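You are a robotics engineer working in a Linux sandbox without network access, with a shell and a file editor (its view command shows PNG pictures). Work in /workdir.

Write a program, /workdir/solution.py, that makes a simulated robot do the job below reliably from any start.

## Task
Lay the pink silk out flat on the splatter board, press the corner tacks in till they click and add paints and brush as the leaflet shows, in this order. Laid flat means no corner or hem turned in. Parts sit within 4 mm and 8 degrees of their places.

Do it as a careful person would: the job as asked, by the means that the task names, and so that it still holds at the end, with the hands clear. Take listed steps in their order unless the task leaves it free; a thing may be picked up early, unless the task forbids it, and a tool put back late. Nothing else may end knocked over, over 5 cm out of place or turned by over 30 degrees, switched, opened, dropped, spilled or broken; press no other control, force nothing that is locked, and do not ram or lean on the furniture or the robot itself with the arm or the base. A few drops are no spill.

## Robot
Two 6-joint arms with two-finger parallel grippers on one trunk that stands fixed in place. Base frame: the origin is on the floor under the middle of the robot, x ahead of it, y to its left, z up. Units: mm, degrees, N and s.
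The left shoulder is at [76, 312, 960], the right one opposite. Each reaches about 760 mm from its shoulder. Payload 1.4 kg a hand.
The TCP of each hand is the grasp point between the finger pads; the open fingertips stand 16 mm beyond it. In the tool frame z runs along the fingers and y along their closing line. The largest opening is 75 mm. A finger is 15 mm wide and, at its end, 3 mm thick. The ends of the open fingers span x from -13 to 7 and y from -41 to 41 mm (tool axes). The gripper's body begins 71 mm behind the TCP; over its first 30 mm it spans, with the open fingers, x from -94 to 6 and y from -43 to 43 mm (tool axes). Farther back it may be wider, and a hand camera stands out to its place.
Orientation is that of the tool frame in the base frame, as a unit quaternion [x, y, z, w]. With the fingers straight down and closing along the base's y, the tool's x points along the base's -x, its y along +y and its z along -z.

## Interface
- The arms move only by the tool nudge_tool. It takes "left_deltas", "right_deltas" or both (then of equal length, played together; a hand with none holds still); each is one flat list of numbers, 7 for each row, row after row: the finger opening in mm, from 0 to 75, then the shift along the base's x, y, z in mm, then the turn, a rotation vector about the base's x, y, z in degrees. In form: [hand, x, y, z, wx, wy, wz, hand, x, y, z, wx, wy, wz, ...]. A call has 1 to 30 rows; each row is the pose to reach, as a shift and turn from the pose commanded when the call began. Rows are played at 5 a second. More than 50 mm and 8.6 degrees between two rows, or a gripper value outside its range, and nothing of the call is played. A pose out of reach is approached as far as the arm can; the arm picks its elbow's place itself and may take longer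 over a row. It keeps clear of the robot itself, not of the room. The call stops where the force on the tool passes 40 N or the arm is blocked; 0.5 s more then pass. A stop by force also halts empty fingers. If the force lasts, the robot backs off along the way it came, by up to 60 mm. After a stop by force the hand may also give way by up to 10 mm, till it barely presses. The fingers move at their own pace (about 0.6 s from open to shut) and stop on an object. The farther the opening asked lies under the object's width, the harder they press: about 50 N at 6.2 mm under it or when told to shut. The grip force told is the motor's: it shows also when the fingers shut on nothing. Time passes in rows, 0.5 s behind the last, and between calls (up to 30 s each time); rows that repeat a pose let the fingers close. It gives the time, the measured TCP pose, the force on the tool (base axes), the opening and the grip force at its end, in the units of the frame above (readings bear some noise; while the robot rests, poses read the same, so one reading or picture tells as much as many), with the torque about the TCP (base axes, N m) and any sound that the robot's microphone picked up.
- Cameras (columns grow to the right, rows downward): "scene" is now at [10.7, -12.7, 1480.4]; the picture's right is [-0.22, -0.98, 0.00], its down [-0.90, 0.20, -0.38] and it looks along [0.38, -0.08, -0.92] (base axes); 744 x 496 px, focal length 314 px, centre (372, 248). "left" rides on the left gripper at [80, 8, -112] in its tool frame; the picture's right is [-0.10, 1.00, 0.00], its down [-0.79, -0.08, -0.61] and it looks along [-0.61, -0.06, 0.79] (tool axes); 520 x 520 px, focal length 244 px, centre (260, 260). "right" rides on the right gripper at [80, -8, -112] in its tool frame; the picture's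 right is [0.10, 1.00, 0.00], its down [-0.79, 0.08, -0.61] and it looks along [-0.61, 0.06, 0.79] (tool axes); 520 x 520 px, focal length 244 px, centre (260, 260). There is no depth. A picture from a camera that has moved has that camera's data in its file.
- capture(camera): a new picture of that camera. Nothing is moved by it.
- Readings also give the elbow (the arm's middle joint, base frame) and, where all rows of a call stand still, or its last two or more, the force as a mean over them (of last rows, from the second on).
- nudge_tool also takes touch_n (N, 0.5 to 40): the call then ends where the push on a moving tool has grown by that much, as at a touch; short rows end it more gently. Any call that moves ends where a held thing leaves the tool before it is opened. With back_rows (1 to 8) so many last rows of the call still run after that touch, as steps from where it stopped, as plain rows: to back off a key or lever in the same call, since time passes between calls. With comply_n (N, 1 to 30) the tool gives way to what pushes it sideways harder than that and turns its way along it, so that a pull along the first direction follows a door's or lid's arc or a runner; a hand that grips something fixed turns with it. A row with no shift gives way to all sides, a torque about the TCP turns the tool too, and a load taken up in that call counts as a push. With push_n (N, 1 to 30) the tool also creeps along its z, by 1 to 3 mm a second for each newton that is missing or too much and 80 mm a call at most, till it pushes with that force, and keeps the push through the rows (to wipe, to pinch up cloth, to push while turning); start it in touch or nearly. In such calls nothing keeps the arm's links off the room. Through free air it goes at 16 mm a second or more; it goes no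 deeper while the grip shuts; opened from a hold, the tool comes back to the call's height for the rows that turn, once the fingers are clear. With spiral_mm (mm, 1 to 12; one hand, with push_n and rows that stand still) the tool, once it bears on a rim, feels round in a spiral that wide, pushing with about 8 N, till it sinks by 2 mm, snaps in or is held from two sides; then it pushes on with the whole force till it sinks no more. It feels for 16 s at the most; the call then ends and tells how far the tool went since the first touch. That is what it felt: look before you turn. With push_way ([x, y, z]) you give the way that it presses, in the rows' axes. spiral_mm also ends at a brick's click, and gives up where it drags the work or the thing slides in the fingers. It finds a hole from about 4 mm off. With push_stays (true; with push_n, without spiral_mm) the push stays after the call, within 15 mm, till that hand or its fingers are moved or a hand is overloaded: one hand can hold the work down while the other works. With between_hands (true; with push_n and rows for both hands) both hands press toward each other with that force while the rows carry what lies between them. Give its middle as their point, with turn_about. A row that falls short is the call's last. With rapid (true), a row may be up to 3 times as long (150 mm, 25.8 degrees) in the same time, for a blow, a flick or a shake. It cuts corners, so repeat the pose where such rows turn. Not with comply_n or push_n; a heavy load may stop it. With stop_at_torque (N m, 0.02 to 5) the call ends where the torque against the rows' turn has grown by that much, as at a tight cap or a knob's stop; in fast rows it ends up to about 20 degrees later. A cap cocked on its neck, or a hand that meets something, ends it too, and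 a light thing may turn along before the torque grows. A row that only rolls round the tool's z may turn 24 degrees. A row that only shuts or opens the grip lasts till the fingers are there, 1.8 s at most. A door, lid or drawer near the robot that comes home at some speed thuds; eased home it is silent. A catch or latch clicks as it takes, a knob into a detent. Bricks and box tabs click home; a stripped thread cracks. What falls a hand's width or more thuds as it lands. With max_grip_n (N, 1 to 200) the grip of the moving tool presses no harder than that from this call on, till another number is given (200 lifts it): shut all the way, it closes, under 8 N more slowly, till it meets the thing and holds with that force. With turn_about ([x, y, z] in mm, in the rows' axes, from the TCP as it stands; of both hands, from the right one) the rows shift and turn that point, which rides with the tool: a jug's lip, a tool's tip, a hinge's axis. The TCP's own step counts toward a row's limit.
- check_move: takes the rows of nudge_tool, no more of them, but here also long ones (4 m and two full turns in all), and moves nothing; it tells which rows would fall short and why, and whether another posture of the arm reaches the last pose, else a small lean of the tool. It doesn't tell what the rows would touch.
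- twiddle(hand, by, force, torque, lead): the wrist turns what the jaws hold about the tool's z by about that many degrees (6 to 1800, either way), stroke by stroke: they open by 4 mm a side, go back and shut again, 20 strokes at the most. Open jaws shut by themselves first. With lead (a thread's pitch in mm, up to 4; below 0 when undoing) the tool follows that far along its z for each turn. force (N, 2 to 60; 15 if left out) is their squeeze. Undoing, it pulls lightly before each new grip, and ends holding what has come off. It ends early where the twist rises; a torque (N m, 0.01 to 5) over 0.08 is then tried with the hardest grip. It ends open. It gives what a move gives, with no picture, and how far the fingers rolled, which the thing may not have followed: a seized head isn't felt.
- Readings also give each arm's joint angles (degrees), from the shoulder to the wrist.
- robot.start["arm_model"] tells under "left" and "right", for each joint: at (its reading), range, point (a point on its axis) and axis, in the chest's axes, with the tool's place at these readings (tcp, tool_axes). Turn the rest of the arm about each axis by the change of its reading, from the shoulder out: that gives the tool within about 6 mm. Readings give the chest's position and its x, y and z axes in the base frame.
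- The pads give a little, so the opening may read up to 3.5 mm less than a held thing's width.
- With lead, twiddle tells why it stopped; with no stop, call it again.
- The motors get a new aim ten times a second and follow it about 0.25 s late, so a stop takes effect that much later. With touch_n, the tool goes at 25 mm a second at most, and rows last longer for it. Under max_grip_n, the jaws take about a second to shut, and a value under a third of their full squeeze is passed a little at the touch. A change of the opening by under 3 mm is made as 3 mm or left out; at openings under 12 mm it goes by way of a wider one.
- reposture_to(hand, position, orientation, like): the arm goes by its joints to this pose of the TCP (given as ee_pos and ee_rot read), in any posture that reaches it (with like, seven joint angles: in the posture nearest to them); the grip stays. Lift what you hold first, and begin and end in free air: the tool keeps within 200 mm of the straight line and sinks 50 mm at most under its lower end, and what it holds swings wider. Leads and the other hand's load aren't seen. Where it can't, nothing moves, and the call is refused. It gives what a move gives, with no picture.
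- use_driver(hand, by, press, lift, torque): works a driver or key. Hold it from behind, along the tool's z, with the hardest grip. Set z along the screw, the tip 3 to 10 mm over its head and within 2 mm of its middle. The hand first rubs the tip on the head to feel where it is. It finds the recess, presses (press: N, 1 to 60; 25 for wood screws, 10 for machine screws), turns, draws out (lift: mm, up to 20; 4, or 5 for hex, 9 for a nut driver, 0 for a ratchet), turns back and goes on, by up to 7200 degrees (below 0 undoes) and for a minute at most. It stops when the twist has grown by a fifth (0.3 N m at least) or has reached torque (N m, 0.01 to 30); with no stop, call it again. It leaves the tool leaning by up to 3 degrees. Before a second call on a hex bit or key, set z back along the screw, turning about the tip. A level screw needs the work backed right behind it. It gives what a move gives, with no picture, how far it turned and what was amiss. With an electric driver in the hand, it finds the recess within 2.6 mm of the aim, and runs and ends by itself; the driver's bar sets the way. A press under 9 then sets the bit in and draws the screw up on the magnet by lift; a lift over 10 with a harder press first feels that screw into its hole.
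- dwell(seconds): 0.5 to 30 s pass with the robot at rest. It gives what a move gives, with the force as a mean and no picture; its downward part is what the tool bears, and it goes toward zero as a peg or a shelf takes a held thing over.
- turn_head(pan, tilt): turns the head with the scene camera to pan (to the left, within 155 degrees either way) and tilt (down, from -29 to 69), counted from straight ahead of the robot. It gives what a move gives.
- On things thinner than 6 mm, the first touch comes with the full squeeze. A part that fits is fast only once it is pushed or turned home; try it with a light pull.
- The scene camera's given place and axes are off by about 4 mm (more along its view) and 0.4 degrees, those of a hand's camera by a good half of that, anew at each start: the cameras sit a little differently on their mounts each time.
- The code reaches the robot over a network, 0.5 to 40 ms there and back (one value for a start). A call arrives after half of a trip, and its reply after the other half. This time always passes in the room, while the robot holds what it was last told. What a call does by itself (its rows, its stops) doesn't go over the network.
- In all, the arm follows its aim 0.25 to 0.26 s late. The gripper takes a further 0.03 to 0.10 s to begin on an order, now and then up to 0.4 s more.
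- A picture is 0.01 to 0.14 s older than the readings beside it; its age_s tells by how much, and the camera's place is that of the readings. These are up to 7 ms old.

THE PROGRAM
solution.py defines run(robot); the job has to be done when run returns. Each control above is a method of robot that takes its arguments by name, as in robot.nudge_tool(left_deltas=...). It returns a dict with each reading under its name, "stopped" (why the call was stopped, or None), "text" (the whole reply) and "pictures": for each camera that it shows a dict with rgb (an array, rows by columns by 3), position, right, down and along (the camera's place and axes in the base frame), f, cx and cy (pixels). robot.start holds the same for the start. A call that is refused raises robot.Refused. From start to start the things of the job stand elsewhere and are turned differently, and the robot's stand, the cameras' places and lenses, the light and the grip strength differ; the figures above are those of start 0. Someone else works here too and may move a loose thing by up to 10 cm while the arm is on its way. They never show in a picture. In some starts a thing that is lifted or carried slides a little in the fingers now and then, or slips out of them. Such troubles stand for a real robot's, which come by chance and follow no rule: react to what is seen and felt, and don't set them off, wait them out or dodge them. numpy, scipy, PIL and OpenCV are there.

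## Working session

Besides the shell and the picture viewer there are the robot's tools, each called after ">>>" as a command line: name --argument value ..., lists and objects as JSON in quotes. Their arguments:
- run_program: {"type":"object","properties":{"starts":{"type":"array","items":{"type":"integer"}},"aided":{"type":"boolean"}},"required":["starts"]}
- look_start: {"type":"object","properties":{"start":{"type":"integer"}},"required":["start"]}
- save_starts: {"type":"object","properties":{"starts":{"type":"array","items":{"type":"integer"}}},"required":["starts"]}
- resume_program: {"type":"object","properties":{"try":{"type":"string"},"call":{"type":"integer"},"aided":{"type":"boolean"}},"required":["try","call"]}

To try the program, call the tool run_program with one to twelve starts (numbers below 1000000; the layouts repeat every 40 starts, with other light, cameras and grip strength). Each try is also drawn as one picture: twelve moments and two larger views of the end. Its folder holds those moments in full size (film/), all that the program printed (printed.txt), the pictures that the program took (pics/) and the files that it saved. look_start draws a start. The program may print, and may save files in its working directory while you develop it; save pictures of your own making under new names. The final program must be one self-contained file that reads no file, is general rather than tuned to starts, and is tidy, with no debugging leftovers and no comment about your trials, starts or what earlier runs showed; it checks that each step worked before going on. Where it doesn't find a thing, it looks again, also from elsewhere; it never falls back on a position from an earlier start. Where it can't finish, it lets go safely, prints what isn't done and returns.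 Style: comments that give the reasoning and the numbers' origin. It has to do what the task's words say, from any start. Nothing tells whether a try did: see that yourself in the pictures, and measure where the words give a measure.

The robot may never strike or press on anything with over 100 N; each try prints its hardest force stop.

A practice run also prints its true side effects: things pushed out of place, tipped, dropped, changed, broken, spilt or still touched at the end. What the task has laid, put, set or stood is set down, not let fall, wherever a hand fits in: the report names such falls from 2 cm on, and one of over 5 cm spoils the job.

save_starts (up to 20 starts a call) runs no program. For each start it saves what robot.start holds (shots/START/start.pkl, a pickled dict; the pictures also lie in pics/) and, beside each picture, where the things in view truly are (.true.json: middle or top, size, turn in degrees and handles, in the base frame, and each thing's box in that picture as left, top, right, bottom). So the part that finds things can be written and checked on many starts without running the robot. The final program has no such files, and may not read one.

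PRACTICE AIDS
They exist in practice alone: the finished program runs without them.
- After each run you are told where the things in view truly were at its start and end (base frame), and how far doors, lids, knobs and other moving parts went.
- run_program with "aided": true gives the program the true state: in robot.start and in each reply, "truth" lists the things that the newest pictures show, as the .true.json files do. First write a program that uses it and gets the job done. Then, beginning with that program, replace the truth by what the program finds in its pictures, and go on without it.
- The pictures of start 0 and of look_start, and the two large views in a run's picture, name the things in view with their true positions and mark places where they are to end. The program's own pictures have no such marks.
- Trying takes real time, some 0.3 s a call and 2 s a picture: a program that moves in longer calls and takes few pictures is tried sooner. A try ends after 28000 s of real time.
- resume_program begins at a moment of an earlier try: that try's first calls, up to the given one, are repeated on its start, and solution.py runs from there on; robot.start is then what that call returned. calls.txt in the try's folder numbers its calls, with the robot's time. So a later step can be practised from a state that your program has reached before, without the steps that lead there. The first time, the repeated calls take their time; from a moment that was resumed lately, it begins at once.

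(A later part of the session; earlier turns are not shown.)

```bash
cd /workdir; ls; ls dev dev/src; wc -l dev/src/*.py; cat solution.py | head -50
```

```text
dev
pics
runs
shots
solution.py
start0
v
dev:
__pycache__
ba.py
before.py
build.sh
cal.pkl
cal2.pkl
calls.py
cols.py
corner.py
ed.py
ends.py
errs.pkl
exp_carry.py
exp_guard.py
exp_guard2.py
exp_lay.py
exp_lay2.py
final.sh
fit.py
fric.py
guard.py
held
held.py
joints.py
k.py
kin0.py
layouts.pkl
mk_held.py
mk_lost.py
mk_surveys.py
mont.py
o
old_35.py
old_60_spread.py
old_views.py
pic.py
raw.py
rec.py
rect.py
scene_poses.pkl
scenes.py
sk.py
sol.py
solution_033.py
solution_043.py
solution_051.py
solution_055.py
src
src_031
src_033
src_043
src_049
src_051
src_055
stub_35.py
stub_drop.py
stub_full.py
stub_lying.py
stub_nosilk.py
stub_pat.py
stub_putback.py
stub_resume.py
survey.py
surveys
t1.py
t2.py
t_252.py
t_35.py
t_625.py
t_black.py
t_black2.py
t_black3.py
t_block.py
t_cal.py
t_cal2.py
t_drop.py
t_end.py
t_find.py
t_find2.py
t_fit.py
t_glare.py
t_guard.py
t_held.py
t_lying.py
t_lying2.py
t_mc.py
t_mc2.py
t_plan.py
t_sight.py
t_silk.py
t_slide.py
t_slide2.py
t_stiff.py
t_surv.py
t_touch.py
t_touch2.py
t_touch3.py
t_x.py
t_y.py
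tackaxes.pkl
tips.py
trk.py

dev/src:
10_geometry.py
20_board.py
30_parts.py
35_silk_sight.py
40_arm.py
50_room.py
55_robot.py
60_silk.py
70_assembly.py
80_job.py
   201 dev/src/10_geometry.py
   298 dev/src/20_board.py
   296 dev/src/30_parts.py
    89 dev/src/35_silk_sight.py
   352 dev/src/40_arm.py
   304 dev/src/50_room.py
   110 dev/src/55_robot.py
   173 dev/src/60_silk.py
   390 dev/src/70_assembly.py
    21 dev/src/80_job.py
  2234 total
import sys,traceback,os; sys.path.insert(0,'/workdir/dev')
import rec,sol,numpy as np
def run(robot):
    robot=rec.start(robot);rng=np.random.default_rng(robot.k)
    pots=[c+' pot' for c in sol.WELLS];rng.shuffle(pots)
    todo=pots[:2]+[['tack','brush','tack'][robot.k%3]]
    travel=sol.Robot.travel
    def tr(s,arm,q,ignore=None):
        if arm.held and arm.width>3 and arm.held.name in todo and (arm.held.name!='tack' or rng.random()<.5):
            todo.remove(arm.held.name);path=s.room.route(arm,q,ignore);k=int(len(path)*rng.choice([0,.15,.4,.7,1]))
            if k:arm.follow(path[:k])
            sol.log('INJECT',k,len(path),arm.held.moved(*arm.pose()));arm.grip(arm.held.girth+8);arm.grip(0)
        travel(s,arm,q,ignore)
    sol.Robot.travel=tr
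    try: sol.run(robot)
    except Exception: sol.log(traceback.format_exc()[-700:])
```

```bash
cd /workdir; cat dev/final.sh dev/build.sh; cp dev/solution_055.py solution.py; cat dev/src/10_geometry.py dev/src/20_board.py
```

```text
#!/bin/bash
cd /workdir/dev; ./build.sh; grep -v '^ *\(log\|show\)(' sol.py > ../solution.py; cd ..; python3 -c "import solution"; grep -n 'log(\|show(' solution.py; wc -l solution.py
#!/bin/bash
cd /workdir/dev; cat src/*.py > sol.py; python3 -c "import sol"
"""Set up the splatter board: silk, tacks, paints and brush, in that order.

All places are in the board's frame: origin in the middle of the drawn square,
x away from the robot, y toward the wooden strip, z up. Units: mm, degrees, N.
"""
from contextlib import suppress
from copy import copy

import cv2
import numpy as np
from scipy.spatial.distance import cdist
from scipy.spatial.transform import Rotation

UP = np.array([0.0, 0.0, 1.0])
HANDS = ("left", "right")


class Trouble(Exception):
    """A step did not work out; whoever catches it tries again or gives up."""


class Stuck(Trouble):
    """A part can't be taken without more force than is allowed."""


# ---------------------------------------------------------------- geometry

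def vec(*values):
    return np.array(values, float)


def norm(v):
    return np.linalg.norm(v, axis=-1)


def unit(v):
    return v / (norm(v)[..., None] + 1e-12)


def sin(degrees):
    return np.sin(np.radians(degrees))


def cos(degrees):
    return np.cos(np.radians(degrees))


def atan2(y, x):
    return np.degrees(np.arctan2(y, x))


def bearing(v):
    return atan2(v[..., 1], v[..., 0])


def angle_between(a, b):
    return np.degrees(np.arccos(np.clip((unit(a) * unit(b)).sum(-1), -1, 1)))


def heading(degrees):
    """Level unit vectors with these bearings."""
    return np.stack([cos(degrees), sin(degrees), 0.0 * np.asarray(degrees)], -1)


def rot(axis, degrees):
    """Rotation matrices about "x", "y" or "z", for any array of angles."""
    k = "xyz".index(axis)
    i, j = (k + 1) % 3, (k + 2) % 3
    R = np.zeros(np.shape(degrees) + (3, 3))
    R[..., k, k] = 1
    R[..., i, i] = R[..., j, j] = cos(degrees)
    R[..., j, i] = sin(degrees)
    R[..., i, j] = -R[..., j, i]
    return R


def turn(rotvec):
    return Rotation.from_rotvec(rotvec, degrees=True).as_matrix()


def rotvec(R):
    return Rotation.from_matrix(R).as_rotvec(degrees=True)


def inverse(R):
    return np.swapaxes(R, -1, -2)


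def apply(R, v):
    return (R @ np.asarray(v, float)[..., None])[..., 0]


def frame_about(axis):
    """Some rotation matrix whose z is this axis."""
    x = unit(np.cross(np.eye(3)[np.argmin(abs(axis))], axis))
    return np.column_stack([x, np.cross(axis, x), axis])


def grid(*ranges):
    """All combinations of the values, one in each row."""
    return np.stack(np.meshgrid(*ranges, indexing="ij"), -1).reshape(-1, len(ranges)).astype(float)


def tool(yaw=0.0, lean=0.0, roll=0.0):
    """Fingers down, leaning toward the bearing `yaw` and rolled about themselves."""
    return rot("z", yaw) @ rot("y", -np.asarray(lean)) @ rot("z", roll) @ FINGERS_DOWN


def ramp(x, low, high):
    """0 at `low`, 1 at `high`, whichever is the greater."""
    return np.clip((x - low) / (high - low), 0, 1)


def wrap(degrees):
    return (degrees + 180) % 360 - 180


class Solid:
    """A box with these half sizes or, if `turned`, a cylinder about its z."""

    def __init__(self, centre, half, axes=np.eye(3), turned=False):
        self.centre, self.half, self.axes, self.turned = vec(*centre), vec(*half), axes, turned

    def distance(self, points):
        local = abs((points - self.centre) @ self.axes)
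        if self.turned:
            local[..., 0], local[..., 1] = norm(local[..., :2]), 0
        out = local - self.half
        return norm(np.maximum(out, 0)) + np.minimum(out.max(-1), 0)

    def corners(self):
        local = grid((-1, 1), (-1, 1), (-1, 1))
        if self.turned:
            local = np.vstack([heading(np.arange(0, 360, 30)) + end * UP for end in (-1, 1)])
        return self.centre + (local * self.half) @ self.axes.T


# -------------------------------------------------------------- kinematics
# Link sizes are those of robot.start["arm_model"]. Both arms are alike when
# the joints are counted as: swing, shoulder, elbow, wrist pitch, wrist yaw, roll.

FINGERS_DOWN = np.diag([-1.0, 1.0, -1.0])
ARM_BASE = {"left": vec(60, 300, 960), "right": vec(60, -300, 960)}
SHOULDER_OUT, UPPER_ARM, FOREARM, WRIST_LINK = 20.0, 264.0, 252.24, 74.0
FOREARM_KINK = 13.76
WRIST_TO_TCP = vec(44, 0, 166.3)
# The elbow's low end is not its stop: nearly stretched, the arm cannot be steered.
JOINT_LOW = vec(-120, -60, 24, -88, -88, -118)
JOINT_HIGH = vec(120, 118, 165, 88, 88, 118)


def link_angles(q):
    """Forward lean from the upright of upper arm, forearm and wrist link."""
    return q[..., 1], q[..., 1] + q[..., 2] - FOREARM_KINK, q[..., 1] + q[..., 2] + q[..., 3]


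def forward(q):
    """TCP pose, from the arm's base, for joint angles (..., 6)."""
    a, b, c = link_angles(q)
    out = SHOULDER_OUT + UPPER_ARM * sin(a) + FOREARM * sin(b) + WRIST_LINK * sin(c)
    up = UPPER_ARM * cos(a) + FOREARM * cos(b) + WRIST_LINK * cos(c)
    wrist = np.stack([out * cos(q[..., 0]), out * sin(q[..., 0]), up], -1)
    R = rot("z", q[..., 0]) @ rot("y", c - 180) @ rot("x", q[..., 4]) @ rot("z", q[..., 5]) @ FINGERS_DOWN
    return wrist + R @ WRIST_TO_TCP, R


def backward(p, R):
    """Joint angles for TCP poses, elbow up. Out of reach, the elbow is under its limit."""
    wrist = p - R @ WRIST_TO_TCP
    swing = bearing(wrist)
    M = rot("z", -swing) @ R @ FINGERS_DOWN
    pitch = atan2(M[..., 0, 2], M[..., 2, 2]) + 180
    yaw = np.degrees(np.arcsin(np.clip(-M[..., 1, 2], -1, 1)))
    out = norm(wrist[..., :2]) - SHOULDER_OUT - WRIST_LINK * sin(pitch)
    up = wrist[..., 2] - WRIST_LINK * cos(pitch)
    spread = (out ** 2 + up ** 2 - UPPER_ARM ** 2 - FOREARM ** 2) / (2 * UPPER_ARM * FOREARM)
    bend = np.degrees(np.arccos(np.clip(spread, -1, 1)))
    shoulder = atan2(out, up) - atan2(FOREARM * sin(bend), UPPER_ARM + FOREARM * cos(bend))
    elbow = bend + FOREARM_KINK
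    return np.stack([swing, shoulder, elbow, pitch - shoulder - elbow, yaw, atan2(M[..., 1, 0], M[..., 1, 1])], -1)


def levers(q):
    """The torque (N m) that each joint needs for one newton at the TCP along x, y and z."""
    p = forward(q[..., None, :] + np.vstack([np.zeros(6), np.eye(6) * 0.01]))[0]
    return (p[..., 1:, :] - p[..., :1, :]) / np.radians(0.01) / 1000


def joint_room(q):
    """Degrees left to the nearest joint limit."""
    return np.minimum(q - JOINT_LOW, JOINT_HIGH - q).min(-1)


def gravity_load(q):
    """Rough share of the arm's weight that bends each joint: its lever, scaled to about 1."""
    a, b, c = link_angles(q)
    hand = (WRIST_LINK + 60 * cos(q[..., 4])) * sin(c)
    fore = FOREARM * sin(b) + hand / 2
    return np.stack([0 * a, (1.3 * UPPER_ARM * sin(a) + fore) / 500, fore / 250, hand / 100, sin(q[..., 4]), 0 * a], -1)


# --------------------------------------------------------------- the board
# Its measures come from close pictures of it; they are good to about 0.3 mm.

TABLE, TABLE_EDGE = -20.0, -215.0
BOARD_HALF, STRIP_END, OUTLINE = 154.8, 240.0, 125.0
HOLES = {(i, j): vec(131.0 * i, 95.0 * j, 0) for i in (-1, 1) for j in (-1, 1)}
HOLE_MARK, RING = 5.3, 25.8
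# The leaflet puts each pot into the ring of its colour.
WELLS = {colour: vec(-119.0 + 58.0 * k, 198.0, 0) for k, colour in enumerate(("yellow", "black", "blue", "red"))}
HOLDER, HOLDER_HALF = vec(119.0, 198.0, 30.0), 15.0
PAINT = {"table": (150, 175, 160), "board": (188, 200, 212), "wood": (214, 183, 134), "yellow": (235, 205, 50),
         "black": (60, 60, 62), "blue": (70, 110, 215), "red": (215, 60, 60)}
# Tests for each material, on red and blue less green (as shares of the brightness), the brightness (160 on the
# table) and how near the pixel is to burning out. Each ramp lies midway between the material and its like.
LOOKS = {
    "teal": lambda r, b, light, burnt: (ramp(r, -0.24, -0.5), ramp(b, 0.25, 0.1)),
    "yellow": lambda r, b, light, burnt: (ramp(b + r, -0.25, -0.55), ramp(r, -0.15, -0.03)),
    # A black lid that mirrors the lamp gets as light as 120, but lacks the green of the table in shade.
    "black": lambda r, b, light, burnt: (np.maximum(ramp(light + 50 * ramp(r + b, -0.13, -0.22), 110, 75),
                                                    0.6 * ramp(light + 90 * ramp(r + b, -0.06, -0.18), 145, 125)),
                                         ramp(abs(r - b), 0.25, 0.14)),
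    "blue": lambda r, b, light, burnt: (ramp(b, 0.15, 0.45),),
    "red": lambda r, b, light, burnt: (ramp(r + b, 0.3, 0.8), ramp(r, 0.1, 0.3)),
    "white": lambda r, b, light, burnt: (ramp(light, 100, 140), ramp(r, -0.1, -0.05), ramp(r - b, 0.25, 0.15)),
    "wood": lambda r, b, light, burnt: (ramp(r, 0.03, 0.15), ramp(b, -0.14, -0.24), ramp(b + r, -0.5, -0.3)),
    "table": lambda r, b, light, burnt: (ramp(r + b, -0.1, -0.17), ramp(r + b, -0.48, -0.38)),
    # In its sheen, or where it burns out, pink fades to white, and only the board's blue tinge tells the two apart.
    "silk": lambda r, b, light, burnt: (ramp(r - b / 2 + 0.09 * np.maximum(burnt, ramp(light, 195, 230)), 0, 0.09),
                                        ramp(b, -0.16, -0.09), ramp(r, 0.7, 0.5), ramp(light, 60, 90)),
}


def sample(image, uv):
    """Bilinear samples at pixel places (..., n, 2); zero outside the picture."""
    flat = uv.reshape(-1, uv.shape[-2], 2).astype(np.float32)
    values = cv2.remap(image, flat[..., 0], flat[..., 1], cv2.INTER_LINEAR)
    return values.reshape(uv.shape[:-1] + image.shape[2:])


def blur(image, sigma):
    return cv2.GaussianBlur(image.astype(np.float32), (0, 0), sigma)


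def grow(mask, pixels):
    disc = cv2.getStructuringElement(cv2.MORPH_ELLIPSE, (2 * pixels + 1,) * 2)
    return cv2.dilate(mask.astype(np.uint8), disc) > 0


def shrink(mask, pixels):
    return ~grow(~mask, pixels)


def blobs(mask, least):
    """The mask's connected pieces of at least so many pixels, largest first."""
    count, labels, stats, _ = cv2.connectedComponentsWithStats(mask.astype(np.uint8))
    order = sorted(range(1, count), key=lambda k: -stats[k, 4])
    return [labels == k for k in order if stats[k, 4] >= least]


def pixels_of(mask):
    return np.argwhere(mask)[:, ::-1].astype(float)


class View:
    """A picture with its camera's pose; `free` marks the pixels that no hand covers."""

    def __init__(self, picture, position=None, axes=None):
        self.rgb = np.asarray(picture["rgb"])
        self.smooth = blur(self.rgb, 0.7)
        self.f = picture["f"]
        self.centre = vec(picture["cx"], picture["cy"]) - 0.5
        if position is None:
            position = vec(*picture["position"])
            axes = turn(rotvec(np.column_stack([picture[k] for k in ("right", "down", "along")])))
        self.p, self.R = position, axes
        self.free = np.ones(self.rgb.shape[:2], np.float32)
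        self.gain, self.maps, self.solids = np.ones(3), {}, []

    def project(self, points, R=None):
        local = (points - self.p) @ (self.R if R is None else R)
        return local[..., :2] / np.maximum(local[..., 2:], 1.0) * self.f + self.centre

    def rays(self, uv):
        flat = (uv - self.centre) / self.f
        return unit(np.concatenate([flat, np.ones_like(flat[..., :1])], -1) @ self.R.T)

    def on_level(self, uv, z):
        """Where the pixels' rays meet the level z; rays that rise end far away."""
        d = self.rays(uv)
        return self.p + d * (z - self.p[2]) / np.minimum(d[..., 2:], -1e-3)

    def sees(self, points):
        return sample(self.free, self.project(np.atleast_2d(points))) > 0.99

    def screened(self, points):
        """Which points lie in, or close behind, one of the view's solids."""
        way = points + np.arange(3, 50, 3)[:, None, None] * unit(self.p - points)
        return np.min([solid.distance(way).min(0) for solid in self.solids], 0) < 0.8

    def shift(self, change):
        self.p, self.R = self.p + change[:3], turn(change[3:]) @ self.R

    def outline_of(self, points):
        """Mask of the convex body that these points span."""
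        mask = np.zeros(self.free.shape, np.uint8)
        ahead = points[(points - self.p) @ self.R[:, 2] > 5]
        if len(ahead) > 2:
            uv = np.clip(self.project(ahead), -2e4, 2e4)
            cv2.fillConvexPoly(mask, cv2.convexHull(np.round(uv).astype(np.int32)), 1)
        return mask > 0

    def hide(self, points, margin):
        self.free[grow(self.outline_of(points), margin)] = 0

    def balance(self, usual):
        """Find exposure and colour cast from the table and the board's rim, if enough of them shows."""
        points = grid(np.arange(-195, 170, 12), np.arange(-200, 480, 12), [0])
        points = points[abs(points).max(1) > OUTLINE + 8]
        points[:, 2] = ground(points)
        ratio = ((sample(self.smooth, self.project(points)) + 1) / board_colours(points))[self.sees(points)]
        if usual is not None:
            # A camera keeps its cast, so what has quite another colour is something that lies on the table.
            self.gain, ratio = usual, ratio[abs(ratio / ratio[:, 1:2] - usual / usual[1]).max(1) < 0.15]
        if len(ratio) > 30:
            self.gain = np.median(ratio / ratio[:, 1:2], 0) * np.percentile(ratio[:, 1], 60)

    def likeness(self, material):
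        """For each pixel, from 0 to 1, how much it looks like this material."""
        if material not in self.maps:
            colour = self.smooth / np.float32(self.gain)
            light = colour.mean(2)
            # The added 10 keeps the grain of dark pixels from passing for colour.
            r, g, b = np.moveaxis(colour / (light[..., None] + 10), 2, 0)
            burnt = ramp(self.smooth[..., 0], 235, 253)
            self.maps[material] = np.minimum.reduce(LOOKS[material](r - g, b - g, light, burnt)).astype(np.float32)
        return self.maps[material]


def ground(points):
    """Height of the board or the table under these places."""
    x, y = points[..., 0], points[..., 1]
    return np.where((abs(x) < BOARD_HALF) & (y > -BOARD_HALF) & (y < STRIP_END), 0.0, TABLE)


def board_edges():
    """Rows of: point, direction across the edge, RGB weights of the step there, 1 for a thin dark line."""
    rows, grey = [], (0.58, 0.58, 0.58)
    # Board to table loses mostly blue, board to wood gains red as well, wood to table loses red.
    off_board, onto_wood, off_wood = (-0.45, 0, -0.9), (0.4, 0, -0.9), (-1, 0, 0)

    def line(a, b, across, weights, thin=0):
        for p in np.linspace(a, b, int(norm(vec(*a) - b) / 7.5))[1:-1]:
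            rows.append([*p, 0, *across, 0, *weights, thin])

    def circle(centre, radius, weights, count):
        for d in heading(np.arange(count) * 360 / count):
            rows.append([*(centre + radius * d), *d, *weights, 0])

    h, s, o = BOARD_HALF, STRIP_END, OUTLINE
    for k in (-1, 1):
        line((k * o, -o), (k * o, o), (1, 0), grey, 1)
        line((-o, k * o), (o, k * o), (0, 1), grey, 1)
        line((k * h, -h), (k * h, h), (k, 0), off_board)
        line((k * h, h), (k * h, s), (k, 0), off_wood)
    line((-h, -h), (h, -h), (0, -1), off_board)
    line((-h, h), (h, h), (0, 1), onto_wood)
    line((-h, s), (h, s), (0, 1), off_wood)
    for hole in HOLES.values():
        circle(hole, HOLE_MARK, grey, 12)
    for colour, well in WELLS.items():
        circle(well, RING, unit(vec(*PAINT["wood"]) - PAINT[colour]), 24)
    return np.array(rows, float)


def board_colours(points):
    """The colour to be expected at these places on and around the empty board."""
    x, y = points[..., 0], points[..., 1]
    colours = np.zeros(x.shape + (3,), np.float32) + np.float32(PAINT["table"])
    on_board = ground(points) == 0
    colours[on_board] = PAINT["board"]
    colours[on_board & (y > BOARD_HALF)] = PAINT["wood"]
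    for colour, well in WELLS.items():
        colours[abs(np.hypot(x - well[0], y - well[1]) - RING + 3) < 3] = PAINT[colour]
    return colours


BOARD_EDGES = board_edges()
# Red against blue, green against both, and a little brightness: hue tells the
# materials apart whatever the light is.
OPPONENT = np.float32([[1, 0, -1], [-1.5, 3, -1.5], [0.15, 0.15, 0.15]]).T


def search_board(view):
    """Rough board pose in the view's own frame, by correlating a plan view with the board's colours."""
    step, best = 4.0, (-1.0, None, None)
    xs, ys = np.arange(-172, 173, step), np.arange(-172, 260, step)
    pattern = blur(board_colours(grid(xs, ys).reshape(len(xs), len(ys), 2)), 0.8) @ OPPONENT
    across, along = np.arange(-50, 1000, step), np.arange(-800, 800, step)
    colours = view.smooth @ OPPONENT
    for z in (720, 760, 800):  # usual heights of a work table
        plan = grid(across, along, [z]).reshape(len(across), len(along), 3)
        for yaw in range(-42, 43, 6):
            R = rot("z", yaw)
            score = cv2.matchTemplate(sample(colours, view.project(plan @ R.T)), pattern, cv2.TM_CCOEFF_NORMED)
            i, j = np.unravel_index(score.argmax(), score.shape)
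            if score[i, j] > best[0]:
                best = (score[i, j], R @ vec(across[i] - xs[0], along[j] - ys[0], z), R)
    return best[1:]


def aim_at_board(view):
    """Turn a view that may be 8 degrees off until the board's colours lie where they belong."""
    points = grid(np.arange(-174, 175, 10), np.arange(-174, 262, 10), [0])
    rings = [well + (RING - 3) * heading(np.arange(0, 360, 18)) for well in WELLS.values()]
    points = np.vstack([points[abs(points).max(1) > OUTLINE]] + rings)
    wanted, colours = board_colours(points) @ OPPONENT, blur(view.rgb, 2) @ OPPONENT
    for steps in (np.arange(-8, 9, 2), np.arange(-2, 3) * 0.7):
        turns = grid(steps, steps, steps)
        uv = view.project(points, turn(turns) @ view.R)
        seen = (sample(view.free, uv) > 0.99)[..., None]
        a, b = ((c - (c * seen).sum(1, keepdims=True) / (seen.sum(1, keepdims=True) + 1e-6)) * seen
                for c in (sample(colours, uv), wanted))
        score = (a * b).sum((1, 2)) / np.sqrt((a * a).sum((1, 2)) * (b * b).sum((1, 2)) + 1)
        view.R = turn(turns[score.argmax()]) @ view.R


def find_edges(view, edges, reach):
    """Seek each edge within `reach` pixels. Gives points, picture normals, offsets and how many should show."""
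    points, across = edges[:, :3], edges[:, 3:6]
    uv = view.project(points)
    normal = unit((view.project(points + 0.1 * np.cross(across, UP)) - uv)[:, ::-1] * (1, -1))
    zoom = ((view.project(points + 0.1 * across) - uv) * normal).sum(1) * 10
    normal *= np.sign(zoom)[:, None]
    steps = np.arange(-reach - 2, reach + 2.01, 0.5)
    path = uv[:, None] + steps[:, None] * normal[:, None]
    level = (sample(view.smooth, path) * edges[:, None, 6:9]).sum(-1)
    before, after = level[:, :-8], level[:, 8:]
    dip = 0.3 * np.minimum(before, after) + 0.35 * (before + after) - level[:, 4:-4]
    strength = np.where(edges[:, 9:] > 0, dip, level[:, 6:-2] - level[:, 2:-6])
    steps = steps[4:-4]
    k = np.clip((strength * (1 - 0.4 * (steps / reach) ** 2)).argmax(1), 1, len(steps) - 2)
    a, b, c = (strength[np.arange(len(k)), k + d] for d in (-1, 0, 1))
    offset = steps[k] + 0.5 * np.clip(0.5 * (a - c) / np.minimum(a - 2 * b + c, -1e-6), -1, 1)
    # Seen flatter than 5 mm a pixel, neighbouring edges run together; 8 grey levels is well over the grain.
    seen = (sample(view.free, path).min(1) > 0.99) & (abs(zoom) > 0.2)
    found = seen & (b > 8)
    # The printed square may be under the silk.
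    return points[found], normal[found], offset[found], (seen & (edges[:, 9] == 0)).sum()


def track_board(view, covariance):
    """Fit the view's pose to the board's edges, from a guess with that covariance.

    Gives what the edges say about the pose change d, as A and b with A d = b at unit noise,
    and how many of their points fit. If too few do, it gives None and the view stays as it was.
    """
    start, prior, change = (view.p, view.R), np.linalg.inv(covariance), np.zeros(6)
    unsure = np.sqrt(np.trace(covariance[3:, 3:])) > 0.6 or np.sqrt(np.trace(covariance[:3, :3])) > 4
    for reach in (10, 6, 3, 2) if unsure else (6, 3, 2):
        points, normal, offset, seen = find_edges(view, BOARD_EDGES, reach)
        if len(points) < 25:
            break
        target = view.project(points) + offset[:, None] * normal
        for _ in range(5):
            uv = view.project(points)
            miss = ((target - uv) * normal).sum(1)
            moved = [view.project(points - d[:3], turn(d[3:]) @ view.R) for d in np.eye(6) * 0.01]
            J = ((np.array(moved) - uv) * normal).sum(-1).T * 100
            # Each point counts as 1.2 px unsure, four times its scatter, as errors along an edge go together.
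            weight = 1 / np.sqrt(1 + (miss * 5 / reach) ** 2) / 1.2
            A, b = J * weight[:, None], miss * weight
            step = np.linalg.solve(A.T @ A + prior, A.T @ b - prior @ change)
            change += step
            view.shift(step)
    else:
        fitting = (abs(miss) < 1).sum()
        if fitting > max(25, 0.6 * seen):
            Q, root = np.linalg.qr(A)
            return root, Q.T @ (b - A @ step), fitting
    view.p, view.R = start
    return None


def seek_board(view, covariance):
    """The same for a view that is degrees off. Most edges also fit some wrong pose, so several guesses compete."""
    aimed = copy(view)
    aim_at_board(aimed)
    guesses, best = [copy(view), aimed], None
    for change in np.vstack([np.eye(6)[3:], -np.eye(6)[3:]]) * 2.5:  # about as far as the edges are sought
        guesses.append(copy(aimed))
        guesses[-1].shift(change)
    for guess in guesses:
        fit = track_board(guess, covariance)
        if fit and (not best or fit[2] > best[2]):
            best, view.p, view.R = fit, guess.p, guess.R
    return best
```

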